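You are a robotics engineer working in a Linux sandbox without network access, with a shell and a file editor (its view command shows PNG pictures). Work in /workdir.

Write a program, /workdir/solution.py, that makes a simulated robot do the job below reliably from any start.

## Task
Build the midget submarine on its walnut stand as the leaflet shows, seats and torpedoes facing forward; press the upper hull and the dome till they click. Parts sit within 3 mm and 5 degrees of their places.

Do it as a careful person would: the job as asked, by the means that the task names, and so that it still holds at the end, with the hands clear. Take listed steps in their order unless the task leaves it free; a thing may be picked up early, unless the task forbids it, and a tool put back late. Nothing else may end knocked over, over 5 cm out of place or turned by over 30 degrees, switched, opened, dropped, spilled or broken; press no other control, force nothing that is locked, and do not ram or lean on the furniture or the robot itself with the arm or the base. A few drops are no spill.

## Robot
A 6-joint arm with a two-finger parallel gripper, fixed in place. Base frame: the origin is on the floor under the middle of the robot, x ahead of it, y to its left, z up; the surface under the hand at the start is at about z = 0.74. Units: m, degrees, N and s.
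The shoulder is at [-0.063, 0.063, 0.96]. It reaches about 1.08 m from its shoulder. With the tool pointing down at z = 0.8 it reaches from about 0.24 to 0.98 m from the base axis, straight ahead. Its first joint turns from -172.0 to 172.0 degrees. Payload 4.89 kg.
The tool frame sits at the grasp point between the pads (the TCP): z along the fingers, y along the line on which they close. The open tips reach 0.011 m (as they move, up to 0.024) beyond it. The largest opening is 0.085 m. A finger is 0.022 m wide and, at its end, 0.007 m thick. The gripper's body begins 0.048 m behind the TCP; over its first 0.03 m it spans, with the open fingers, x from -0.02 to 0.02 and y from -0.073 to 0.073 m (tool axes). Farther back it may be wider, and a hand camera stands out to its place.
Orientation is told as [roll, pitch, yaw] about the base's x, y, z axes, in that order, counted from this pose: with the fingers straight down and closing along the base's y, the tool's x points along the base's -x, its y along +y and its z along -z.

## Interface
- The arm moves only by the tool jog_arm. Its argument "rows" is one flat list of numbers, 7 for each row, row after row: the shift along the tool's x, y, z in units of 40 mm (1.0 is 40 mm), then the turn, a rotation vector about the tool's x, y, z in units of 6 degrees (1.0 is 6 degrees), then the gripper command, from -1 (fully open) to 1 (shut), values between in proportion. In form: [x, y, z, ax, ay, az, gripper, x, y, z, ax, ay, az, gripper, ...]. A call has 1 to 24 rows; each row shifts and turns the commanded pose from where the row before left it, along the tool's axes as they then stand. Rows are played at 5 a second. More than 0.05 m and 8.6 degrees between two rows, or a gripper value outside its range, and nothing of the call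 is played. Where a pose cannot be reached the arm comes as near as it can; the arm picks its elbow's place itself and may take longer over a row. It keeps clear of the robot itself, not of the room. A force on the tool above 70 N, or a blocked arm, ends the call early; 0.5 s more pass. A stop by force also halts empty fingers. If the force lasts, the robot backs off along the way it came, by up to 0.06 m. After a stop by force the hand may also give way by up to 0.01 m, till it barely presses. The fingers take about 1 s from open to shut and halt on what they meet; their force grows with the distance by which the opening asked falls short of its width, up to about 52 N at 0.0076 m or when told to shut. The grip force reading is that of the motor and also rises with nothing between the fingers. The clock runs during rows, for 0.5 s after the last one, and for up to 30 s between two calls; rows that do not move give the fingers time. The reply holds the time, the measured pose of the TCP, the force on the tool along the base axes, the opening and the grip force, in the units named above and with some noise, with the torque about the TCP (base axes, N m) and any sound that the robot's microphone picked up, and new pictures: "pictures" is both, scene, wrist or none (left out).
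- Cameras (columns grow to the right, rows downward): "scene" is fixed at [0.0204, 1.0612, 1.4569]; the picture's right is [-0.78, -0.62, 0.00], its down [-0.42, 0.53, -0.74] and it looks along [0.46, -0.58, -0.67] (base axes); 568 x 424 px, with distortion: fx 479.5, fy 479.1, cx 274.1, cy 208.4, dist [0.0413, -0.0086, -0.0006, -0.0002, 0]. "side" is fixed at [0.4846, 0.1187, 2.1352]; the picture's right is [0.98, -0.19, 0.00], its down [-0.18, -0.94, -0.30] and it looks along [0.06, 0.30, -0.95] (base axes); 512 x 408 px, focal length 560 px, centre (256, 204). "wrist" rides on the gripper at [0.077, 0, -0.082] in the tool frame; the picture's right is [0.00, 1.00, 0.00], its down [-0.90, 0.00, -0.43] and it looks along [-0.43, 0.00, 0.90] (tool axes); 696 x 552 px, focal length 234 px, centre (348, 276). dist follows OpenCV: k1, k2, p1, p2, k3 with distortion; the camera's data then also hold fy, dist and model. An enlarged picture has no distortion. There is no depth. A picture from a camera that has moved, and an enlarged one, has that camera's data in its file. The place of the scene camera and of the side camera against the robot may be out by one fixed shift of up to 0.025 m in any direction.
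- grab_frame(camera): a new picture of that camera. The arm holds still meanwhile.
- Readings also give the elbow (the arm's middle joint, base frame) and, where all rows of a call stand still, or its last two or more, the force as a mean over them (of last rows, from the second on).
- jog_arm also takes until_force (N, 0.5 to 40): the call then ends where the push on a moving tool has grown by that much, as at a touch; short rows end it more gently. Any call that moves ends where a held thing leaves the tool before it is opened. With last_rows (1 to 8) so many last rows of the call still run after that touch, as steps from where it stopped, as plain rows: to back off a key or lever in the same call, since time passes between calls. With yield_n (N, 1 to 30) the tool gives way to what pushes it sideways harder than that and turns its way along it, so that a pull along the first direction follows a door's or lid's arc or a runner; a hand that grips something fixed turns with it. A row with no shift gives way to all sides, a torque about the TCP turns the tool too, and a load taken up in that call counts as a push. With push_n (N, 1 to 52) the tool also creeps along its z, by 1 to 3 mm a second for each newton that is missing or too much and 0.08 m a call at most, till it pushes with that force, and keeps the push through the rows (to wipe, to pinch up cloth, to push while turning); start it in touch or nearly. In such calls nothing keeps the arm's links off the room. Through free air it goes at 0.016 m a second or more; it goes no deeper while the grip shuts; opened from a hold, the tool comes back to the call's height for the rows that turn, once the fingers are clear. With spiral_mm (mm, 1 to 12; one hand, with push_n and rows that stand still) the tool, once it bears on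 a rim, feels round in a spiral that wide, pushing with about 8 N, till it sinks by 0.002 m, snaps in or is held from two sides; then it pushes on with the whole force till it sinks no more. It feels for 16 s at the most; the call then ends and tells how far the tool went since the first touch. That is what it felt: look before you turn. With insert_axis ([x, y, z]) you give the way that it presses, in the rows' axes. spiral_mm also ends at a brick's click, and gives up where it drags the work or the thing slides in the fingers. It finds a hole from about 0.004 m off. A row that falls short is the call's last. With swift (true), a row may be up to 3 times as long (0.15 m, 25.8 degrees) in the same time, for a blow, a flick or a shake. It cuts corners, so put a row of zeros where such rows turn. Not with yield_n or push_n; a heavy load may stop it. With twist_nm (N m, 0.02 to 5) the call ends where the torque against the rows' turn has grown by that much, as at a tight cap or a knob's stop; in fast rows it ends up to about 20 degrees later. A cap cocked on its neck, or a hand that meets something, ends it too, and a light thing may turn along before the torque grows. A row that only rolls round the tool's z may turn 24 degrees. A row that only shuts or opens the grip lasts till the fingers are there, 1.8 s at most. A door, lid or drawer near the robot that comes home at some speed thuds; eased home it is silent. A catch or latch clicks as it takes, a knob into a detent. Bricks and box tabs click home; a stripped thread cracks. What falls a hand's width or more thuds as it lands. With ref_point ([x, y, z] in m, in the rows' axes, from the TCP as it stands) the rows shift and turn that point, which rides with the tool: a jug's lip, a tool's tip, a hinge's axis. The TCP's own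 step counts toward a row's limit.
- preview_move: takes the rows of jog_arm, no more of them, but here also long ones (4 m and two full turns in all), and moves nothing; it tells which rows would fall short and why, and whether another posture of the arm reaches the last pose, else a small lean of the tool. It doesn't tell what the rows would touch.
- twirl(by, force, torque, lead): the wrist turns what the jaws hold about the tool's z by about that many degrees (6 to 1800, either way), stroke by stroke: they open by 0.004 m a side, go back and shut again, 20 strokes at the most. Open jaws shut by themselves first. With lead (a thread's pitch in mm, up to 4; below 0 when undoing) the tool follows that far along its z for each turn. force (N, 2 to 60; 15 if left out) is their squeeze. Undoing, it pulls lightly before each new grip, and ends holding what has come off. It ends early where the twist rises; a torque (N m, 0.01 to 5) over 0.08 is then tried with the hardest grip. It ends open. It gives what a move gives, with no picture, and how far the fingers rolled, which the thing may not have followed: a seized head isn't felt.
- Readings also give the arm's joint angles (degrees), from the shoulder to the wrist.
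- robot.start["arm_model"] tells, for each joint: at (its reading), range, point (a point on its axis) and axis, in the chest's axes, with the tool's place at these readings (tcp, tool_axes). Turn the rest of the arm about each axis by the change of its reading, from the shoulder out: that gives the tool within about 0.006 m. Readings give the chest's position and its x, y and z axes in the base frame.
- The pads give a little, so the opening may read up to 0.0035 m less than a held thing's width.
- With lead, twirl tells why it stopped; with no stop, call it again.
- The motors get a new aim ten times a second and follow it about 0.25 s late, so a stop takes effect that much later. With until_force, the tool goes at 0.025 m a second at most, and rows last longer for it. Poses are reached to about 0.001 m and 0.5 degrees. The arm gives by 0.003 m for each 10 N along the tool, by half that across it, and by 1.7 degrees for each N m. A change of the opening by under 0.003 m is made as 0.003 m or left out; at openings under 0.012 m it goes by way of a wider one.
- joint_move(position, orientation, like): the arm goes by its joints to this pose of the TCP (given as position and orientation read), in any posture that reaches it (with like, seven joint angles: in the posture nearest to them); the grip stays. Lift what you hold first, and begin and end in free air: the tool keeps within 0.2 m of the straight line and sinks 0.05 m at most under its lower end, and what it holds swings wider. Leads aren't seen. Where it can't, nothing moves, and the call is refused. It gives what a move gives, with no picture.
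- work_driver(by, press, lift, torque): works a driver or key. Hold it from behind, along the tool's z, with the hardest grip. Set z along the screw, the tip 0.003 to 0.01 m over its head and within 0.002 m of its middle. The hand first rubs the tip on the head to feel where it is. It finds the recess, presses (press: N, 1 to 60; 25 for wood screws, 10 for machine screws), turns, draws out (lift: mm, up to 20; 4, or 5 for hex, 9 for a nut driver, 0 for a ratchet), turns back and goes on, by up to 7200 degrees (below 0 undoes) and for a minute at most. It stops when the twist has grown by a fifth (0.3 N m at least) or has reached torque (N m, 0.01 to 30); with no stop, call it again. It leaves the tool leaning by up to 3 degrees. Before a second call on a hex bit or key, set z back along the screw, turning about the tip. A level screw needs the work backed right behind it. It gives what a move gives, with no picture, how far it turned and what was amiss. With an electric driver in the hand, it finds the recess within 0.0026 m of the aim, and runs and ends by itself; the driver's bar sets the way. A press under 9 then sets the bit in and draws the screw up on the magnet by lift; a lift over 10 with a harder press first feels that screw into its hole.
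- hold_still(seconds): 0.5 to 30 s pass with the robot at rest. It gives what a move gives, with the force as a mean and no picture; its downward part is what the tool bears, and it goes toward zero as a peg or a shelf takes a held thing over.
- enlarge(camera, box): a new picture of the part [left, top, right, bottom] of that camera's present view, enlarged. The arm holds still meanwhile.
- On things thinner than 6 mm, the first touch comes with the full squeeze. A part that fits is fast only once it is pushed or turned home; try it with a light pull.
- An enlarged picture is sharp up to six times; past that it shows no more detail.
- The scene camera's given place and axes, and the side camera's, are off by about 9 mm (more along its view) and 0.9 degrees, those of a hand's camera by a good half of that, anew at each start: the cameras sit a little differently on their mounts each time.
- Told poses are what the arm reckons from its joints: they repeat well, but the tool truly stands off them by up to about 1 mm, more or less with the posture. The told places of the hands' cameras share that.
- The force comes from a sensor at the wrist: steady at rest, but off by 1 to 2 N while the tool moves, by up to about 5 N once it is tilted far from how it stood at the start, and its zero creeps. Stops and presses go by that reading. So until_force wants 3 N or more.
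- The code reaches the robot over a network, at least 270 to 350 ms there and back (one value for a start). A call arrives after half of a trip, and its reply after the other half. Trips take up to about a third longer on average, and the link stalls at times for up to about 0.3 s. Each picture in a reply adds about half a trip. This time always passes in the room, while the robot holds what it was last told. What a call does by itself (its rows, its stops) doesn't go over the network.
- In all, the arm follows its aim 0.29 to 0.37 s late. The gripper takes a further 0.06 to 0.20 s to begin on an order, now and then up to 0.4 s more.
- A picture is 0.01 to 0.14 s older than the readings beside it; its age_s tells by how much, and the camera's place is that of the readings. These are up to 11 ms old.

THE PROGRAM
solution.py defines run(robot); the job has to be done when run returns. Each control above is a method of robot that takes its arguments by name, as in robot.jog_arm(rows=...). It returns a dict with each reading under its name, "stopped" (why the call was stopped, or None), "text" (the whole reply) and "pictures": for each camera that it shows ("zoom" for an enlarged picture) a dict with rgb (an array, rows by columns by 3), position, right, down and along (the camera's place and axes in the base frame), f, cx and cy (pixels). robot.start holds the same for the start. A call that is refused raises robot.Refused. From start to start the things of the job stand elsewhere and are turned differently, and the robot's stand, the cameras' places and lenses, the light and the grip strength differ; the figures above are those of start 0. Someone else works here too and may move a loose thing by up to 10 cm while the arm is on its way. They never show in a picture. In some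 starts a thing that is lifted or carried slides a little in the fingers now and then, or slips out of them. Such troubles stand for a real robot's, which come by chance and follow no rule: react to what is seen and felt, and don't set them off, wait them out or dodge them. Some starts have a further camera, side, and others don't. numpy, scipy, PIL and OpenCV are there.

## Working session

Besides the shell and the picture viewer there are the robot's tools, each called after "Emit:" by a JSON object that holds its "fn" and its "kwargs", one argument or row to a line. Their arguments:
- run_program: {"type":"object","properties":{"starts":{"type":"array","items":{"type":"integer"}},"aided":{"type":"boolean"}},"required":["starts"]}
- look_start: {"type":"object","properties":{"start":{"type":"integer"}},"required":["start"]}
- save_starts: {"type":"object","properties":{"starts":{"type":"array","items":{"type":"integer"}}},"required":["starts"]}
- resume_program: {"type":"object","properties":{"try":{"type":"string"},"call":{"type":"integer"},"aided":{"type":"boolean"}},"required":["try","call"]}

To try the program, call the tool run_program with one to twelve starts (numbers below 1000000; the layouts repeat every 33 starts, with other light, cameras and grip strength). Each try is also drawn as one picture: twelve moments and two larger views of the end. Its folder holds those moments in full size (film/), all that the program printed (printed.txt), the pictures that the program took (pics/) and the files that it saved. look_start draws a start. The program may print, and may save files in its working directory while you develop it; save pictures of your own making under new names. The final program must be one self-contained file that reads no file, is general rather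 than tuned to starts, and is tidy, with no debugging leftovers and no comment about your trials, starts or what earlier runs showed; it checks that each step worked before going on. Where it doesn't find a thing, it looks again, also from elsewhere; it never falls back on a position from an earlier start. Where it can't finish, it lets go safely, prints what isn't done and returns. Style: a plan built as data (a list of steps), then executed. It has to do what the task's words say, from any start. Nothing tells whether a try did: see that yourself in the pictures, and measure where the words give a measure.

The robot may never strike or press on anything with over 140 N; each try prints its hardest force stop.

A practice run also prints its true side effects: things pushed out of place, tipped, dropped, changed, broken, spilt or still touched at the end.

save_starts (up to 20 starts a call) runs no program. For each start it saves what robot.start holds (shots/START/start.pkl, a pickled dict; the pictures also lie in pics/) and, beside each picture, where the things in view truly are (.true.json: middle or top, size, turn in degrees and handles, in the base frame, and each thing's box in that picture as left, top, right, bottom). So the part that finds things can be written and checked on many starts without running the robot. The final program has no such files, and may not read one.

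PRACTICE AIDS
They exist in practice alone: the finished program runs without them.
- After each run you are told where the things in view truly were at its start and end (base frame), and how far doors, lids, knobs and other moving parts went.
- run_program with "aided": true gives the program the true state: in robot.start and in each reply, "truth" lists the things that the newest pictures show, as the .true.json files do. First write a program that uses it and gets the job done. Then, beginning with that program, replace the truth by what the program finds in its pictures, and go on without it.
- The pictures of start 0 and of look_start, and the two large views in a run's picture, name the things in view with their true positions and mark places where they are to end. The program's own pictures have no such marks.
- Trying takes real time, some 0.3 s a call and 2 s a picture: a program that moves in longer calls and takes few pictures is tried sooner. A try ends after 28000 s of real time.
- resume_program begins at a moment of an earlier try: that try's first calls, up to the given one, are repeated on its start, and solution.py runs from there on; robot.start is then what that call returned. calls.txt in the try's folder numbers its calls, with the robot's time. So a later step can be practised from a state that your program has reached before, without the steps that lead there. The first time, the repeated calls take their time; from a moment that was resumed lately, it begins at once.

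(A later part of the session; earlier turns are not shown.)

```bash
cd /workdir; cat src/00_head.py src/10_geom.py src/20_kit.py
```

```text
"""Builds the midget submarine kit on its walnut stand.

Every part is known as a small solid model. The wrist camera, calibrated against the grid of the
cutting mat, finds each part by fitting that model to its pictures. Lengths are in millimetres.
"""

import itertools
from collections import namedtuple
from functools import cached_property, lru_cache

import cv2
import numpy as np
from scipy.optimize import least_squares
from scipy.spatial import ConvexHull
from scipy.spatial.transform import Rotation


# ---------------------------------------------------------------- frames

X, Y, Z = np.eye(3)
RANDOM = np.random.default_rng(0)


def unit(v):
    v = np.asarray(v, float)
    return v / np.maximum(np.linalg.norm(v, axis=-1, keepdims=True), 1e-12)


def spin(vector):
    """Rotation matrix of a rotation vector in radians."""
    return cv2.Rodrigues(np.asarray(vector, float))[0]


def spin_vector(R):
    return Rotation.from_matrix(R[:3, :3]).as_rotvec()


def frame(R=None, t=(0, 0, 0)):
    T = np.eye(4)
    if R is not None:
        T[:3, :3] = R
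    T[:3, 3] = t
    return T


def shift(*t):
    return frame(None, t if len(t) == 3 else t[0])


def turn(axis, degrees):
    return frame(spin(unit(axis) * np.radians(degrees)))


def inverse(T):
    return frame(T[:3, :3].T, -T[:3, :3].T @ T[:3, 3])


def carry(T, points):
    return np.asarray(points, float) @ T[:3, :3].T + T[:3, 3]


def angle(a, b):
    return np.degrees(np.arccos(np.clip(unit(a) @ unit(b), -1, 1)))


def apart(A, B):
    """Distance and angle between two frames."""
    cosine = (np.sum(A[:3, :3] * B[:3, :3]) - 1) / 2
    return np.linalg.norm(A[:3, 3] - B[:3, 3]), np.degrees(np.arccos(np.clip(cosine, -1, 1)))


def swing(a, b):
    """The shortest rotation that takes direction a to direction b."""
    axis = np.cross(unit(a), unit(b))
    if np.linalg.norm(axis) < 1e-9:
        axis = np.cross(a, X if abs(unit(a)[0]) < 0.9 else Y)
    return turn(axis, angle(a, b))


def about(point, T):
    return shift(point) @ T @ shift(-np.asarray(point, float))


def between(A, B, share):
    R = A[:3, :3] @ spin(spin_vector(A[:3, :3].T @ B[:3, :3]) * share)
    return frame(R, A[:3, 3] + (B[:3, 3] - A[:3, 3]) * share)


# ---------------------------------------------------------------- shapes

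def span(value):
    return (-value, value) if np.isscalar(value) else value


def box(x, y, z, bevel=0.0):
    """Corners of a box; each size is a range or a half width."""
    corners = np.array([(a, b, c) for a in span(x) for b in span(y) for c in span(z)], float)
    if not bevel:
        return corners
    inward = np.sign(corners.mean(0) - corners)
    ball = unit([d for d in itertools.product((0, 1), repeat=3) if any(d)])
    return np.concatenate([corners + inward * bevel * (1 - d) for d in ball])


def lathe(axis, profile, at=(0, 0, 0), sides=24, arc=(0, 360)):
    """Points of a turned body; the profile lists (place along the axis, radius)."""
    u, v = (X, Y) if axis is Z else (Y, Z)
    angles = np.radians(np.linspace(*arc, sides + 1))[:sides if arc[1] - arc[0] == 360 else None]
    ring = np.outer(np.cos(angles), u) + np.outer(np.sin(angles), v)
    return np.concatenate([np.add(at, axis * s + ring * r) for s, r in profile])


def rod(axis, ends, radius, at=(0, 0, 0), sides=24, arc=(0, 360)):
    return lathe(axis, [(s, radius) for s in span(ends)], at, sides, arc)


def prism(axis, outline, ends):
    """An outline drawn along an axis."""
    return np.array([np.insert(np.array(p, float), int(np.argmax(axis)), s)
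                     for p in outline for s in span(ends)])


def mirrored(outline):
    return [(a, side * b) for a, b in outline for side in (1, -1)]


def tapered(x, y, z, lead):
    """A box whose top edges are cut back by the lead: (along x, along y, down)."""
    (x0, x1), (y0, y1), (z0, z1) = span(x), span(y), z
    return np.r_[box(x, y, (z0, z1 - lead[2])),
                 box((x0 + lead[0], x1 - lead[0]), (y0 + lead[1], y1 - lead[1]), (z1, z1))]


class Solid:
    """The convex hull of some points, less the convex holes cut into it."""

    def __init__(self, points, paint, holes=()):
        self.points, self.paint = np.asarray(points, float), PAINT_INDEX[paint]
        self.holes = [Solid(hole, paint) for hole in holes]
        hull = ConvexHull(self.points)
        _, first, face = np.unique(np.round(hull.equations, 4) + 0.0, axis=0,
                                   return_index=True, return_inverse=True)
        self.normals, self.offsets = hull.equations[first, :3], hull.equations[first, 3]
        face = face.ravel()
        self.edges = np.array([(*np.delete(corners, k), face[i], face[j])
                               for i, corners in enumerate(hull.simplices)
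                               for k, j in enumerate(hull.neighbors[i]) if face[i] < face[j]])
        self.triangles = self.points[hull.simplices]
        self.facing = hull.equations[:, :3]
        self.low, self.high = self.points.min(0), self.points.max(0)

    def interval(self, origin, rays):
        """Where rays enter and leave the hull, and through which faces."""
        slope = rays @ self.normals.T
        slope[np.abs(slope) < 1e-9] = 1e-9
        t = -(self.normals @ origin + self.offsets) / slope
        enter, leave = np.where(slope < 0, t, -np.inf), np.where(slope > 0, t, np.inf)
        i, j, rows = enter.argmax(1), leave.argmin(1), np.arange(len(rays))
        return enter[rows, i], leave[rows, j], i, j

    def cast(self, origin, rays):
        near, far, face, _ = self.interval(origin, rays)
        normal = self.normals[face]
        for hole in self.holes:
            start, end, _, face = hole.interval(origin, rays)
            through = (start < near) & (near < end)
            near = np.where(through, end, near)
            normal[through] = -hole.normals[face[through]]
        return np.where((near < far) & (near > 0), near, np.inf), normal

    def clearance(self, points):
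        """How far points lie outside the solid, at least; below zero inside."""
        gap = (points @ self.normals.T + self.offsets).max(1)
        for hole in self.holes:
            gap = np.maximum(gap, -hole.clearance(points))
        return gap


class Shape:
    """A rigid thing made of solids."""

    def __init__(self, solids):
        self.solids = list(solids)
        self.lows = np.array([s.low for s in self.solids])
        self.highs = np.array([s.high for s in self.solids])
        self.low, self.high = self.lows.min(0), self.highs.max(0)
        self.middle = (self.low + self.high) / 2
        points = np.concatenate([s.points for s in self.solids])
        self.corners = points[ConvexHull(points).vertices]
        self.radius = np.linalg.norm(self.corners - self.middle, axis=1).max()

    def cast(self, origin, rays):
        """Depth, paint (-1 for a miss) and normal where unit rays meet the shape."""
        depth, paint = np.full(len(rays), np.inf), np.full(len(rays), -1)
        normal = np.zeros((len(rays), 3))
        centres = (self.lows + self.highs) / 2 - origin
        reach = np.sum((self.highs - self.lows) ** 2, 1) / 4
        close = (centres @ rays.T) ** 2 >= (np.sum(centres ** 2, 1) - reach)[:, None]
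        for solid, chosen in zip(self.solids, close):
            rows = np.flatnonzero(chosen)
            if len(rows):
                t, n = solid.cast(origin, rays[rows])
                nearer = t < depth[rows]
                rows = rows[nearer]
                depth[rows], paint[rows], normal[rows] = t[nearer], solid.paint, n[nearer]
        return depth, paint, normal

    def clearance(self, points, limit=10.0):
        """How far each point lies outside the shape, up to the limit."""
        gap = np.full(len(points), float(limit))
        near = np.flatnonzero(((points > self.low - limit) & (points < self.high + limit)).all(1))
        if len(near):
            points = points[near]
            low, high = points.min(0) - limit, points.max(0) + limit
            for k in np.flatnonzero(((self.highs > low) & (self.lows < high)).all(1)):
                solid = self.solids[k]
                beyond = np.linalg.norm(np.maximum(np.maximum(solid.low - points, points - solid.high), 0), axis=1)
                rows = np.flatnonzero(beyond < limit)
                if len(rows):
                    least = solid.clearance(points[rows])
                    least = np.where(beyond[rows] > 0, np.maximum(least, beyond[rows]), least)
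                    gap[near[rows]] = np.minimum(gap[near[rows]], least)
        return gap

    @cached_property
    def lines(self):
        """Every edge: its two ends, the normals of its faces and whether it belongs to a hole."""
        rows = []
        for solid in self.solids:
            for body in [solid] + solid.holes:
                a, b, left, right = body.edges.T
                rows.append((body.points[a], body.points[b], body.normals[left], body.normals[right],
                             np.full(len(a), body is not solid)))
        return [np.concatenate(column) for column in zip(*rows)]

    def outline(self, eye, spacing):
        """Points on the edges seen from an eye, with the directions along and across each edge."""
        a, b, left, right, hollow = self.lines
        front = np.sum(left * (eye - a), 1) > 0, np.sum(right * (eye - a), 1) > 0
        sharp = np.sum(left * right, 1) < 0.8
        line = np.flatnonzero((front[0] != front[1]) | (sharp & (front[0] | hollow)))
        seen_length = np.linalg.norm(np.cross(b[line] - a[line], unit(a[line] - eye)), axis=1)
        ends = np.cumsum(seen_length)
        marks = np.arange(spacing / 2, ends[-1], spacing)
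        k = np.searchsorted(ends, marks)
        line, share = line[k], 1 - (ends[k] - marks) / seen_length[k]
        points = a[line] + (b[line] - a[line]) * share[:, None]
        along = unit(b[line] - a[line])
        across = unit(np.cross(along, points - eye))
        depth, paint, normal = (v.reshape(2, len(points), *v.shape[1:]) for v in self.cast(
            eye, unit(np.r_[points - 0.12 * across, points + 0.12 * across] - eye)))
        depth = np.minimum(depth, 1e6) - np.linalg.norm(points - eye, axis=1)
        shown = (depth.max(0) > -0.5) & (depth.min(0) > -3) & (depth.min(0) < 3)
        step = np.abs(depth[0] - depth[1]) > 2.5
        crease = np.sum(normal[0] * normal[1], 1) < 0.8
        keep = shown & ((paint[0] != paint[1]) | crease | step) & (paint != PAINT_INDEX["glass"]).all(0)
        return Outline(points[keep], along[keep], across[keep])

    def skin(self, spacing):
        """Points spread over the surface and along its sharp edges."""
        a, b, left, right, _ = self.lines
        points = [np.concatenate([s.points for s in self.solids])]
        for k in np.flatnonzero((np.sum(left * right, 1) < 0.8) & (np.linalg.norm(b - a, axis=1) > spacing)):
            points.append(np.linspace(a[k], b[k], int(np.linalg.norm(b[k] - a[k]) / spacing) + 2))
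        for corners in np.concatenate([s.triangles for s in self.solids]):
            n = int(np.linalg.norm(corners - np.roll(corners, 1, 0), axis=1).max() / spacing) + 1
            i, j = np.triu_indices(n + 1)
            points.append(np.c_[i, j - i, n - j] / n @ corners)
        points = np.concatenate(points)
        points = points[np.abs(self.clearance(points, 1.0)) < 0.05]
        outermost = np.argsort(-np.linalg.norm(points - self.middle, axis=1), kind="stable")
        _, first = np.unique(np.floor(points[outermost] / spacing), axis=0, return_index=True)
        return points[outermost[first]]


Outline = namedtuple("Outline", "points along across")


# ---------------------------------------------------------------- the kit

# Each paint in shade and in full light: brightness, red, blue and the spreads of red and blue,
# on the scales of View.colours.
PAINTS = {
    "mat": ((-0.70, -0.28, -0.11, 0.04, 0.035), (0.25, -0.28, -0.10, 0.035, 0.02)),
    "table": ((0.00, 0.00, -0.02, 0.025, 0.025), (0.90, 0.00, 0.00, 0.015, 0.015)),
    "red": ((-1.07, 0.72, -0.21, 0.10, 0.04), (0.17, 0.73, -0.01, 0.18, 0.04)),
    "blue": ((-1.07, -0.56, 0.30, 0.10, 0.07), (0.21, -0.34, 0.36, 0.09, 0.05)),
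    "green": ((-1.13, -0.42, -0.39, 0.06, 0.04), (0.06, -0.23, -0.26, 0.06, 0.05)),
    "black": ((-1.50, -0.16, -0.04, 0.10, 0.06), (-0.45, -0.02, 0.03, 0.06, 0.04)),
    "orange": ((-0.73, 0.46, -0.60, 0.07, 0.09), (0.35, 0.38, -0.44, 0.03, 0.06)),
    "cream": ((-0.60, 0.03, -0.13, 0.03, 0.04), (0.76, 0.02, -0.08, 0.02, 0.02)),
    "brass": ((-1.20, 0.30, -0.95, 0.20, 0.25), (0.80, 0.10, -0.48, 0.10, 0.16)),
    "steel": ((-0.39, -0.11, -0.08, 0.09, 0.06), (0.77, -0.01, 0.05, 0.06, 0.04)),
    "sky": ((-0.03, -0.19, 0.05, 0.02, 0.02), (0.74, -0.15, 0.08, 0.02, 0.02)),
    "grey": ((-0.30, -0.10, 0.03, 0.03, 0.03), (0.67, -0.05, 0.08, 0.02, 0.02)),
    "slate": ((-0.80, -0.10, 0.06, 0.04, 0.03), (0.12, -0.06, 0.09, 0.02, 0.02)),
    "glass": ((-0.39, -0.21, -0.02, 0.08, 0.05), (0.13, -0.09, 0.04, 0.05, 0.03)),
    "walnut": ((-1.10, 0.28, -0.26, 0.12, 0.07), (0.22, 0.23, -0.08, 0.09, 0.06)),
    "wood": ((-0.50, 0.11, -0.31, 0.04, 0.04), (0.55, 0.14, -0.23, 0.03, 0.03)),
}
PAINT_INDEX = {name: k for k, name in enumerate(PAINTS)}
SIDES = (1, -1)
MAT = (380.0, 180.0, 10.0)  # half length, half width, thickness
GRID = 20.0
POCKET_FLOOR = -12.0
CRADLE_Y = 47.0
HULL = [(-165, 5.2), (-110, 19.5), (-85.5, 24), (110, 24), (130, 22), (148, 17), (160, 10), (165, 3)]


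def pocket_block(half_length, height, paint):
    """The foot by which a fitting stands in the lower hull."""
    return Solid(np.r_[box(half_length, 12.6, (1, height)), box(half_length - 0.8, 11.8, (0, 0))], paint)


def battery():
    yield pocket_block(13.6, 24.4, "red")
    for x, y in itertools.product((-9, -3, 3, 9), (-7, 0, 7)):
        yield Solid(rod(Z, (24.4, 26.8), 1.42, (x, y, 0), 8), "steel")


def motor():
    yield pocket_block(11.6, 13.4, "blue")
    yield Solid(lathe(X, [(-10.55, 9.44), (-9.1, 10.55), (9.1, 10.55), (10.55, 9.44)], (0, 0, 18.55)), "blue")
    for side in SIDES:
        yield Solid(rod(X, 1.1, 10.9, (6 * side, 0, 18.55)), "steel")


def engine():
    yield pocket_block(17.6, 22.3, "green")
    yield Solid(box(16.3, 6.24, (20, 27.7), 1), "green")
    for x in np.arange(-12.5, 13, 5):
        yield Solid(rod(Z, (27.7, 29.8), 1.47, (x, 0, 0), 8), "steel")
        for side in SIDES:
            pipe = np.array([(6.24, 26.9), (10.55, 23.6), (10.55, 22.3), (9.35, 22.3), (6.24, 25.7)])
            yield Solid(prism(X, pipe * (side, 1), (x - 0.65, x + 0.65)), "brass")


def seat():
    yield pocket_block(10.55, 15.6, "black")
    yield Solid(box((-7.1, 9.8), 10.55, (15.3, 20.05), 1.4), "orange")
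    yield Solid(box((-10.85, -5.85), 10.45, (15.3, 28.8), 1.4), "orange")


def bulkhead():
    yield Solid(np.r_[box(2.15, 12.6, (1, 12.35)), box(1.35, 11.8, (0, 0))], "cream")
    yield Solid(rod(X, 2.15, 19.5, (0, 0, 12.35), 10, (0, 180)), "cream")


def mast():
    yield Solid(lathe(Z, [(0, 2.3), (1, 2.85), (13.9, 2.85)], sides=16), "black")
    yield Solid(rod(Z, (13.9, 36), 4.92), "black")
    yield Solid(lathe(Z, [(36, 8), (40, 8), (44, 4)]), "black")


def periscope():
    yield Solid(lathe(Z, [(0, 2.3), (1, 2.85), (13.9, 2.85)], sides=16), "steel")
    yield Solid(lathe(Z, [(13.9, 5.48), (34.5, 5.48), (36, 4.55)]), "steel")
    yield Solid(rod(Z, (36, 62), 2.48, sides=16), "steel")
    yield Solid(lathe(Z, [(62, 3.6), (68.5, 3.6), (70, 2.6)], sides=16), "steel")


def dome():
    yield Solid(rod(Z, (0, 9), 10.9, sides=32), "black", [rod(Z, (-0.1, 7), 7.4)])
    yield Solid(lathe(Z, [(9, 10.87), (14.1, 9.55), (17.9, 6.2), (20.85, 1.9)], sides=32), "sky")


def fin():
    yield Solid(box(14, 6.45, (0, 10.7)), "grey", [box(9.5, 3.5, (-0.1, 7.5))])
    yield Solid(prism(Y, [(-14, 10.7), (14, 10.7), (-2.9, 33.7), (-14, 33.7)], 1.86), "grey")


def propeller():
    yield Solid(rod(X, 6, 14.9, sides=32), "brass", [rod(X, 6.1, 12.9, sides=32)])
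    yield Solid(rod(X, 6, 4.7, sides=16), "brass", [rod(X, 6.1, 2.8, sides=16)])


def tower():
    plan = mirrored([(-40.4, 4.3), (-28, 12), (-8, 15), (24, 15), (37.1, 9.9), (42, 3)])
    holes = [rod(Z, (17.5, 32), 3.4, (28 * side, 0, 0), 16) for side in SIDES]
    yield Solid(prism(Z, plan, (0, 31.85)), "grey", holes + [box(20.5, 5.5, (-0.1, 7.5))])
    yield Solid(lathe(Z, [(31.85, 6.95), (36.6, 6.95), (38, 6)]), "slate")


def casing():
    plan = mirrored([(-30.85, 8.93), (9, 8.93), (30.85, 1.9)])
    yield Solid(prism(Z, plan, (0, 12.6)), "slate", [box(15.5, 4.5, (-0.1, 7.5))])
    yield Solid(rod(Z, (12.6, 12.9), 3.6, (-14.5, 0, 0), 16), "brass")


def nameplate():
    yield Solid(box(35.05, 2.05, (0, 22)), "brass")


def torpedo():
    yield Solid(lathe(X, [(-92.5, 1.5), (-66.8, 7.15), (-52.6, 9.08), (65.8, 9.08)]), "grey")
    yield Solid(lathe(X, [(65.8, 9.08), (80.6, 8.94), (89.2, 8.03), (96.3, 6.03), (101.3, 2.8)]), "red")
    yield Solid(rod(X, (-99.6, -92.5), 9.05), "grey")


def lower_hull():
    yield Solid(lathe(X, HULL, sides=12, arc=(180, 360)), "slate", [box((-83, 108), 13, (POCKET_FLOOR, 0.1))])
    yield Solid(box((-60, 80), 7.6, (-34, -20)), "slate")
    yield Solid(rod(X, (-180, -164), 2, (0, 0, -2.1), 12), "steel")
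    for x in (-100, 125):
        yield Solid(lathe(Z, [(0, 3), (5.5, 3), (7, 2)], (x, 0, 0), 12), "slate")
    for x in (-57.5, -18.5, -10.5, 14.5, 39.5, 47.5, 78.5):
        yield Solid(tapered((x - 1.5, x + 1.5), 13, (POCKET_FLOOR, 0), (0.75, 0, 1.2)), "cream")
    for x in (-40, 60):
        yield Solid(box((x - 3, x + 3), 59.4, (-28, -24.4)), "slate")
        yield Solid(box((x - 3, x + 3), 19.4, (-24.4, -14)), "slate")
        for y in np.outer(SIDES, (CRADLE_Y - 10.95, CRADLE_Y + 10.95)).ravel():
            yield Solid(tapered((x - 3, x + 3), (y - 1.5, y + 1.5), (-24.4, -13.75), (0.8, 0.8, 1.5)), "slate")


def upper_hull():
    def shell(profile, paint):
        return Solid(lathe(X, profile, sides=12, arc=(0, 180)), paint)

    yield shell(HULL[:3] + [(-82.8, 24)], "grey")
    yield shell([(108.3, 24)] + HULL[3:], "grey")
    yield shell([(-82.8, 23.7), (108.3, 23.7)], "glass")
    for x in (-14.3, 43.6):
        yield shell([(x - 1.6, 24.6), (x + 1.6, 24.6)], "grey")
    yield Solid(prism(X, [(-12, 20.9), (12, 20.9), (-6.2, 23.3), (6.2, 23.3), (0, 24.1)], (-82.8, 108.3)), "grey")
    yield Solid(box((-70, 122), 9, (20, 26.8)), "grey")
    yield Solid(box((-151.8, -118.4), 5.6, (3, 18)), "grey")
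    for x, y, z in (((-8, 32), 5, (26.8, 33.8)), ((75, 105), 4, (26.8, 33.8)), ((-144, -126), 2.9, (18, 25))):
        yield Solid(tapered(x, y, z, (1, 1, 1.3)), "slate")


def stand():
    yield Solid(box(125, (-20.45, 84.55), (0, 18), 2.3), "walnut")
    yield Solid(box(40, (-19.05, -7.15), (18, 25.5)), "walnut", [box(35.7, (-15.55, -10.65), (17.9, 25.7))])
    for pillar in ((-66.1, -40.4), (60.4, 86.2)):
        yield Solid(box(pillar, (28.05, 51.95), (18, 45.9)), "brass", [box((-60.55, 80.65), (31.6, 48.4), (37.5, 46.1))])


def tip_depth(opening):
    """How far the finger tips reach beyond the TCP."""
    return np.sqrt(57.5 ** 2 - (opening / 2 - 5.7) ** 2) - 33


CAMERA_MOUNT = frame(np.array([(0, 1, 0), (-0.903, 0, -0.4297), (-0.4297, 0, 0.903)]).T, (76.9, 0, -82.2))


@lru_cache(maxsize=None)
def gripper(opening):
    """The hand in the tool's frame; its first two solids are the pads."""
    def pivot(y, z, radius=5.0):
        return [(y + radius * np.cos(a), z + radius * np.sin(a)) for a in np.arange(8) * np.pi / 4]

    y, tip = opening / 2, tip_depth(opening)
    crank = 0.508 - np.arcsin((y - 5.7) / 57.5)
    knuckle = pivot(30.6 + 32.1 * np.cos(crank), -83.5 + 32.1 * np.sin(crank))
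    inner, outer = pivot(y + 7.5, tip - 44.5), pivot(y + 25.5, tip - 51)
    links = [([(y, tip), (y + 7.5, tip), (y, tip - 37.5), (y + 7.5, tip - 37.5)], 11),
             ([(y + 7.5, tip - 8), (y + 12.5, tip - 9), (y + 13.5, tip - 19)] + inner + outer, 7.5),
             (outer + knuckle, 13.5), (inner + pivot(13.2, -77.5, 6), 17.5)]
    bodies = [prism(X, np.array(outline) * (side, 1), half) for outline, half in links for side in SIDES]
    bodies += [rod(Z, (-290, -105), 40, sides=12), np.r_[rod(Z, (-105, -105), 38, sides=12), box(19, 30, (-64, -64))],
               box((-60, -33), 17, (-123, -78)), carry(CAMERA_MOUNT, box(17, 17, (-30, -8))),
               prism(Y, [(30, -122), (30, -138), (85, -92), (85, -108)], 8)]
    return Shape(Solid(points, "black") for points in bodies)
```

```bash
cd /workdir; cat src/30_arm.py src/40_camera.py src/50_fit.py
```

```text
# ---------------------------------------------------------------- the arm

DOWN = np.diag([-1.0, 1.0, -1.0])
FULL_OPENING = 85.0
ROWS_PER_CALL = 24


class Trouble(Exception):
    """Something that keeps the present step from going on as planned."""


class Linkage:
    """The arm's geometry in the posture that it starts in."""

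    def __init__(self, start):
        model = start["arm_model"]
        joints = [k for k, axis in enumerate(model["axis"]) if any(axis)]
        axis = np.array(model["axis"])[joints]
        *point, tcp = 1000 * (np.r_[np.array(model["point"])[joints], [model["tcp"]]] + start["chest position"])
        self.limits = np.array(model["range"])[joints]
        self.shoulder = point[0]
        self.side = (point[4] - point[0]) @ axis[1]
        self.upper, self.fore = (np.linalg.norm(np.cross(point[k + 1] - point[k], axis[1])) for k in (1, 2))
        self.wrist = (point[4] - point[5]) @ axis[4]
        self.hand = (tcp - point[4]) @ axis[5]

    def solve(self, poses):
        """For a stack of tool poses: joint angles, reach to spare and the middles of the arm's last housings."""
        x, y, z, tcp = np.moveaxis(poses[:, :3], 2, 0)
        hub = tcp - self.hand * z
        flat = (hub - self.shoulder)[:, :2]
        radius = np.maximum(np.linalg.norm(flat, axis=1), self.side + 1)
        base = np.arctan2(flat[:, 1], flat[:, 0]) - np.arcsin(self.side / radius)
        ahead = np.c_[np.cos(base), np.sin(base), 0 * base]
        left = np.cross(Z, ahead)
        back = unit(np.cross(left, z))
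        knee = hub + self.wrist * back
        out, up = np.sum((knee - self.shoulder) * ahead, 1), knee[:, 2] - self.shoulder[2]
        stretch = np.hypot(out, up)
        cosine = (stretch ** 2 - self.upper ** 2 - self.fore ** 2) / (2 * self.upper * self.fore)
        elbow = np.arccos(np.clip(cosine, -1, 1))
        lift = np.arctan2(out, up) - np.arctan2(self.fore * np.sin(elbow), self.upper + self.fore * np.cos(elbow))
        slant = np.arctan2(-np.sum(back * ahead, 1), -back[:, 2])
        angles = np.degrees(np.c_[base, lift, elbow, lift + elbow + np.pi / 2 - slant,
                                  np.arccos(np.clip(np.sum(z * left, 1), -1, 1)),
                                  np.arctan2(-np.sum(back * y, 1), np.sum(back * x, 1))])
        heel = knee - 0.95 * self.side * left
        forearm = ahead * np.sin(lift + elbow)[:, None] + Z * np.cos(lift + elbow)[:, None]
        housings = np.stack([hub, knee, heel, heel - 110 * forearm, heel - 220 * forearm], 1)
        return angles, self.upper + self.fore - stretch, housings

    def reaches(self, poses, spare=4.0):
        angles, slack, _ = self.solve(poses)
        within = ((angles > self.limits[:, 0] + 4) & (angles < self.limits[:, 1] - 4)).all(1)
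        return within & (slack > spare) & (np.abs(angles[:, 4] - 90) < 72)

    def blend(self, A, B, shares):
        """Poses on the straight line from A to B that turn the way the wrist's joints do."""
        a, b = self.solve(np.array([A, B]))[0]
        poses = []
        for share in shares:
            base, lift, elbow, bend, yaw, roll = a + (b - a) * share
            pose = (turn(Z, base) @ turn(Y, lift + elbow - bend) @ turn(X, 90 - yaw)
                    @ frame(DOWN) @ turn(Z, roll))
            pose[:3, 3] = A[:3, 3] + (B[:3, 3] - A[:3, 3]) * share
            poses.append(pose)
        return poses


class Arm:
    """Moves the tool through poses and keeps the newest readings.

    Rows shift the commanded pose, which the tool reaches only to about a millimetre; the aim is the
    running estimate of that pose.
    """

    def __init__(self, robot):
        self.robot, self.linkage = robot, Linkage(robot.start)
        self.note(robot.start)
        self.asked, self.aim, self.steady = self.opening, self.pose, 0

    def note(self, reply):
        R = Rotation.from_euler("xyz", reply["orientation"], degrees=True).as_matrix() @ DOWN
        self.pose = frame(R, 1000 * np.array(reply["position"]))
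        self.opening = 1000 * reply["opening"]
        self.force = np.array(reply["wrist_force"])
        self.reply = reply
        return reply

    def line(self, A, B, step=45.0, degrees=7.6):
        """The poses after A on the way to B, a row apart."""
        a, b = self.linkage.solve(np.array([A, B]))[0]
        count = max(1, int(np.ceil(max(apart(A, B)[0] / step, np.abs(b - a)[4:].max() / degrees))))
        while True:
            poses = self.linkage.blend(A, B, np.arange(1, count + 1) / count)
            if max(apart(P, Q)[1] for P, Q in zip([A] + poses, poses)) <= degrees:
                return poses
            count += 1

    def play(self, poses, rest=0, **options):
        """Sends poses as rows, each told from the one before; returns why it was stopped, if it was."""
        poses = [self.aim, *poses]
        poses += poses[-1:] * rest
        grip = float(np.clip(1 - 2 * self.asked / FULL_OPENING, -1, 1))
        steps = [inverse(A) @ B for A, B in zip(poses, poses[1:])]
        rows = [[*step[:3, 3] / 40, *np.degrees(spin_vector(step)) / 6, grip] for step in steps]
        for first in range(0, len(rows), ROWS_PER_CALL):
            chunk = np.ravel(rows[first:first + ROWS_PER_CALL]).tolist()
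            if stopped := self.note(self.robot.jog_arm(rows=chunk, **options))["stopped"]:
                break
        if stopped or np.any(np.greater(apart(poses[-1], self.pose), (2, 1))):
            self.aim, self.steady = self.pose, 0
        else:
            self.steady = 0 if apart(poses[0], poses[-1])[0] > 60 else min(self.steady + 1, 4)
            self.aim = between(poses[-1], self.pose, 1 / (self.steady + 1))
        return stopped

    def move(self, *goals, step=45.0):
        """Goes through free air, from goal to goal."""
        poses = [self.aim]
        for goal in goals:
            if np.any(np.greater(apart(poses[-1], goal), 0.02)):
                poses += self.line(poses[-1], goal, step) + [goal]
        stopped = self.play(poses[1:] or goals[-1:])
        if stopped or np.any(np.greater(apart(self.pose, goals[-1]), (8, 3))):
            raise Trouble(stopped or "the arm fell short of its aim")

    def settle(self, goal, way, points, tolerance):
        """Comes at a pose anew till some points of the tool's frame are that close to their lines along the way."""
        for attempt in range(10):
            errors = np.cross(carry(self.pose, points) - carry(goal, points), way)
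            if np.linalg.norm(errors, axis=1).max() < tolerance * (1 + attempt / 8):
                break
            aside = shift(3.5 * unit(np.cross(way, RANDOM.normal(size=3))) - 4 * way)
            askew = turn(RANDOM.normal(size=3), 1.2 * (np.ptp(points, axis=0).max() > 80))
            if stopped := self.play([*self.line(self.aim, aside @ goal @ askew, 12), goal], rest=2):
                raise Trouble(stopped)

    def feel(self, goal, force, step):
        """Goes slowly towards a pose; tells whether it met something on the way."""
        return bool(self.play(self.line(self.aim, goal, step), rest=1, until_force=force))

    def set_opening(self, opening):
        self.asked = float(np.clip(opening, 0, FULL_OPENING))
        self.play([], rest=2)


# ---------------------------------------------------------------- the camera

TABLE_HEIGHT = 740.0


def colour_cast(rgb):
    """The logarithmic tint of a picture's brightest surfaces, which are taken to be white."""
    colours = np.log(cv2.blur(rgb, (5, 5))[::4, ::4].reshape(-1, 3) + 6.0)
    colours = colours[colours.max(1) < np.log(256)]
    white = np.median(colours[colours.sum(1) >= np.percentile(colours.sum(1), 88)], axis=0)
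    return (white - white.mean()).astype(np.float32)


class View:
    """A picture with the pose of the camera that took it."""

    def __init__(self, picture, cast=None):
        self.rgb, self.f = picture["rgb"], picture["f"]
        self.cast = colour_cast(self.rgb) if cast is None else cast
        self.centre = np.array([picture["cx"], picture["cy"]]) - 0.5
        self.size = np.array(self.rgb.shape[1::-1])
        self.pose = frame(np.array([picture["right"], picture["down"], picture["along"]]).T,
                          1000 * np.array(picture["position"]))
        self.tool = self.opening = None

    @property
    def eye(self):
        return self.pose[:3, 3]

    def project(self, points):
        local = (points - self.eye) @ self.pose[:3, :3]
        return local[..., :2] / np.maximum(local[..., 2:], 1.0) * self.f + self.centre

    def shows(self, pixels, margin=1):
        return ((pixels >= margin) & (pixels <= self.size - 1 - margin)).all(-1)

    def rays(self, pixels):
        slopes = (pixels - self.centre) / self.f
        return unit(np.concatenate([slopes, np.ones_like(slopes[..., :1])], -1) @ self.pose[:3, :3].T)

    def on_level(self, pixels, height):
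        rays = self.rays(pixels)
        return self.eye + rays * ((height - self.eye[2]) / np.minimum(rays[..., 2:], -1e-3))

    @property
    def tones(self):
        """Logarithmic colours with the cast taken out."""
        rgb = cv2.GaussianBlur(self.rgb.astype(np.float32), (0, 0), 0.9)
        tones = np.log(rgb + 6) - self.cast
        glare = (rgb.max(2) > 251) & (rgb.min(2) > 170)
        tones[glare] = tones[glare].max(1, keepdims=True)
        return tones

    @cached_property
    def shades(self):
        """Colours on a scale where the grain is about even."""
        return cv2.GaussianBlur(np.sqrt(self.rgb + np.float32(4)), (0, 0), 0.8)

    @property
    def greenness(self):
        """One where the picture has the hue of the cutting mat, else zero."""
        red, green, blue = np.moveaxis(self.tones, 2, 0)
        return ((green - red > 0.1) & (green - blue > 0.02) & (blue - red > 0.03)).astype(np.float32)

    @property
    def colours(self):
        """Red and blue against green, and the brightness against that of the mat, all logarithmic."""
        red, green, blue = np.moveaxis(self.tones, 2, 0)
        light, mat = (red + green + blue) / 3, self.greenness > 0
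        level = np.percentile(light[mat], 60) if mat.mean() > 0.04 else np.percentile(light, 80) - 0.65
        return np.dstack([red - green, blue - green, light - level])


def sample(image, pixels):
    """An image's values at any array of pixel places."""
    flat = pixels.reshape(-1, 2).astype(np.float32)
    padded = np.zeros((len(flat) // 1024 + 1, 1024, 2), np.float32)
    padded.reshape(-1, 2)[:len(flat)] = flat
    values = cv2.remap(image, padded, None, cv2.INTER_LINEAR, borderMode=cv2.BORDER_REPLICATE)
    return values.reshape(-1, *image.shape[2:])[:len(flat)].reshape(*pixels.shape[:-1], *image.shape[2:])


class Camera:
    """The wrist camera."""

    def __init__(self, arm):
        self.arm, self.mount = arm, CAMERA_MOUNT
        self.lens = View(arm.robot.start["pictures"]["wrist"])

    def stance(self, target, heading, slant, distance, rise=20.0):
        """The tool pose that shows a target from a heading, this far above the picture's middle."""
        bearing = turn(Z, heading)
        sight = carry(bearing @ turn(Y, -slant), -Z)
        lean = angle(CAMERA_MOUNT[:3, 2], Z)
        pose = bearing @ turn(Y, lean - slant - rise) @ frame(DOWN)
        pose[:3, 3] = target - sight * distance - pose[:3, :3] @ self.mount[:3, 3]
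        return pose

    def shoot(self, corner=(0, 0), zoom=1.0):
        """A picture of a part of the present view, enlarged."""
        size = np.round(self.lens.size / zoom)
        corner = np.clip(np.round(corner), 0, self.lens.size - size)
        reply = self.arm.robot.enlarge(camera="wrist", box=[int(v) for v in (*corner, *(corner + size))])
        view = View(reply["pictures"]["zoom"], self.lens.cast)
        view.pose, view.tool, view.opening = self.arm.pose @ self.mount, self.arm.pose, self.arm.opening
        return view

    def frame_up(self, points, most=6.0):
        """A picture enlarged as far as still shows these points."""
        self.lens.pose = self.arm.pose @ self.mount
        pixels = np.clip(self.lens.project(points), 0, self.lens.size)
        zoom = np.clip((self.lens.size / (np.ptp(pixels, axis=0) + 8)).min(), 1, most)
        return self.shoot((pixels.min(0) + pixels.max(0) - self.lens.size / zoom) / 2, zoom)


def rough_mat(views):
    """The mat's frame to a few centimetres: where its rectangle covers the most green."""
    height, cell = TABLE_HEIGHT + MAT[2], 10.0
    ground = np.stack(np.meshgrid(np.arange(-600, 1400, cell), np.arange(-1300, 1300, cell), [height]), -1)[:, :, 0]
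    votes = np.zeros(ground.shape[:2], np.float32)
    for view in views:
        pixels = view.project(ground)
        votes += view.shows(pixels) * (sample(view.greenness, pixels) - 0.1)
    offsets = np.stack(np.meshgrid(*[np.arange(-430, 431, cell)] * 2, [0]), -1)[:, :, 0]
    trials = []
    for yaw in range(0, 180, 3):
        inside = (np.abs(carry(turn(Z, -yaw), offsets)[..., :2]) <= MAT[:2]).all(-1)
        cover = cv2.filter2D(votes, -1, (inside / inside.sum()).astype(np.float32))
        trials.append((cover.max(), shift(ground.reshape(-1, 3)[cover.argmax()]) @ turn(Z, yaw)))
    cover, mat = max(trials, key=lambda trial: trial[0])
    if cover < 0.15:
        raise Trouble("the mat is not in sight")
    return mat if mat[:2, 1] @ mat[:2, 3] > 0 else mat @ turn(Z, 180)


def line_marks(view, mat, reach, rim):
    """Pixels on the mat's rim or grid lines, with the axis across each line and its place on that axis."""
    spots = np.array([(axis, place, along) for axis in (0, 1)
                      for place in (span(MAT[axis]) if rim else np.arange(GRID - MAT[axis], MAT[axis], GRID))
                      for along in np.arange(GRID / 2 - MAT[1 - axis], MAT[1 - axis], GRID)])
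    axis, place = spots[:, 0].astype(int), spots[:, 1]
    across, along = np.eye(3)[axis], np.eye(3)[1 - axis]
    middles = across * place[:, None] + along * spots[:, 2:]
    across = across * np.where(place < 0, -1, 1)[:, None]
    world = carry(mat, middles)
    seen = view.shows(view.project(world), 12) & (np.linalg.norm(world - view.eye, axis=1) < 450)
    axis, place, across, along, middles = (v[seen] for v in (axis, place, across, along, middles))
    steps = np.arange(-reach - 1.5, reach + 1.51, 0.1)
    pixels = view.project(carry(mat, middles[:, None, None] + across[:, None, None] * steps[:, None, None]
                                + along[:, None, None] * np.arange(-4, 4.1, 2)[:, None]))
    green, rows = sample(view.greenness, pixels).mean(2), np.arange(len(axis))
    if rim:
        best = np.cumsum(green - 0.4, axis=1).argmax(1)
        clear = (best > 15) & (best < len(steps) - 15) & view.shows(pixels[rows, best, 0], 6)
    else:
        light = sample(view.tones, pixels).mean((2, 3))
        best = 15 + (2 * light[:, 15:-15] - light[:, :-30] - light[:, 30:]).argmax(1)
        contrast = light[rows, best] - np.maximum(light[rows, best - 15], light[rows, best + 15])
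        clear = (contrast > 0.03) & (green.mean(1) > 0.7)
    return view.project(carry(mat, middles + across * steps[best, None]))[clear], axis[clear], place[clear]


def calibrate(wide, close, mat):
    """The camera's true mount and the mat's frame, from the mat's rim and then from its grid."""
    def unpack(x):
        mount = CAMERA_MOUNT @ frame(spin(x[:3] / 200), x[3:6])
        for view in wide + close:
            view.pose = view.tool @ mount
        return mount, mat @ shift(x[6:9]) @ turn(Z, x[9] / 5)

    def errors(x):
        guess = unpack(x)[1]
        found = [carry(inverse(guess), view.on_level(pixels, guess[2, 3]))[np.arange(len(axis)), axis] - place
                 for view, (pixels, axis, place) in zip(views, marks)]
        return np.concatenate(found + [x[:6] * reach / 100])

    x = np.zeros(10)
    for views, reach in ((wide, 50), (wide, 20), (wide, 8), (close, 5), (close, 2.5), (close, 1.5)):
        marks = [line_marks(view, unpack(x)[1], reach, rim=views is wide) for view in views]
        x = least_squares(errors, x, loss="cauchy", f_scale=reach / 7).x
    left = np.abs(errors(x))
    if len(left) < 300 or np.median(left) > 0.3:
        raise Trouble("the camera could not be calibrated on the mat")
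    return unpack(x)


# ---------------------------------------------------------------- fitting a model to pictures

Fit = namedtuple("Fit", "pose support length drift")


def hidden(points, eye, blockers):
    """Which points lie behind other things, given as (shape, pose)."""
    behind = np.zeros(len(points), bool)
    for shape, pose in blockers:
        origin, local = carry(inverse(pose), eye), carry(inverse(pose), points)
        behind |= shape.cast(origin, unit(local - origin))[0] < np.linalg.norm(local - origin, axis=1) - 0.3
    return behind


def edge_offsets(view, points, along, across, reach):
    """How far across from each point the picture shows an edge, and how clearly."""
    pixel = np.median(np.linalg.norm(points - view.eye, axis=1)) / view.f
    step = max(pixel / 2, reach / 25)
    width = max(2, round(max(1.5 * pixel, reach / 8) / step))
    steps = np.arange(-int(reach / step) - width - 1, int(reach / step) + width + 2) * step
    pixels = view.project(points[:, None, None] + across[:, None, None] * steps[:, None, None]
                          + along[:, None, None] * np.array([-0.4, 0, 0.4])[:, None])
    sums = np.cumsum(np.pad(sample(view.shades, pixels).mean(2), ((0, 0), (1, 0), (0, 0))), 1)
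    means = (sums[:, width:] - sums[:, :-width]) / width
    change = means[:, width + 1:] - means[:, :-width - 1]
    change = np.linalg.norm(change - 0.6 * change.mean(2, keepdims=True), axis=2)
    before, here, after = change[:, :-2], change[:, 1:-1], change[:, 2:]
    steps = steps[width + 1:-width - 1]
    peaks = here * ((here >= before) & (here > after))
    pick = np.arange(len(points)), (peaks / (peaks + 1) * np.exp(-(steps / reach) ** 2)).argmax(1)
    fraction = (before - after)[pick] / (2 * (before - 2 * here + after)[pick] - 1e-9)
    strength = peaks[pick] ** 2
    return steps[pick[1]] + np.clip(fraction, -1, 1) * step, strength / (strength + 0.2) * (strength > 0.015)


def fit(shape, guess, views, blockers=(), reaches=(3, 2, 1.2, 0.7), slack=(10, 10, 10, 30, 30, 30), axes=np.eye(3)):
    """Moves a shape till its edges lie on those in the pictures.

    The slack tells how far the guess may be off along and about the axes, in millimetres and degrees.
    Each camera may drift a little too; the drift of the last one is returned.
    """
    pose, drifts = guess, np.zeros((len(views), 3))
    hold = np.zeros((6 + drifts.size, 6 + drifts.size))
    hold[:3, :3] = axes / np.square(slack[:3]) @ axes.T
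    hold[3:6, 3:6] = axes / np.radians(slack[3:]) ** 2 @ axes.T
    hold[6:, 6:] = np.eye(drifts.size) / 0.2 ** 2
    spacing = np.clip(shape.radius / 25, 0.9, 3.5)
    for stage, reach in enumerate(reaches):
        if stage % 2 == 0:
            outlines = []
            for view in views:
                outline = shape.outline(carry(inverse(pose), view.eye), spacing)
                points = carry(pose, outline.points)
                seen = view.shows(view.project(points), 4)
                seen[seen] = ~hidden(points[seen], view.eye, [(gripper(round(view.opening)), view.tool), *blockers])
                outlines.append([v[seen] for v in outline])
        middle, rows = carry(pose, shape.middle), []
        for k, (view, (points, along, across)) in enumerate(zip(views, outlines)):
            if len(points) > 5:
                points, along, across = carry(pose, points), along @ pose[:3, :3].T, across @ pose[:3, :3].T
                slopes = np.c_[across, np.cross(points - middle, across), np.zeros((len(points), drifts.size))]
                slopes[:, 6 + 3 * k:9 + 3 * k] = -across
                grain = np.linalg.norm(points - view.eye, axis=1) / view.f
                rows.append((slopes, *edge_offsets(view, points - drifts[k], along, across, max(reach, 1.5 * grain.min())), grain))
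        if not rows:
            return Fit(guess, 0.0, 0.0, np.zeros(3))
        slopes, offsets, clarity, grain = map(np.concatenate, zip(*rows))
        gone = np.r_[middle - carry(guess, shape.middle), spin_vector(pose @ inverse(guess)), drifts.ravel()]
        change, tolerance = np.zeros(len(gone)), np.maximum(0.35 * reach, 0.6 * grain)
        for _ in range(6):
            weights = clarity / (1 + ((offsets - slopes @ change) / tolerance) ** 2) ** 2 / (0.1 + grain ** 2)
            weighted = slopes.T * weights
            change = np.linalg.solve(weighted @ slopes + hold, weighted @ offsets - hold @ gone)
        pose = shift(change[:3]) @ about(middle, frame(spin(change[3:6]))) @ pose
        drifts += change[6:].reshape(-1, 3)
    close = np.exp(-((offsets - slopes @ change) / np.maximum(0.35, grain)) ** 2)
    return Fit(pose, np.mean(close * np.minimum(2 * clarity, 1)), len(close) * spacing / len(views), drifts[-1])
```

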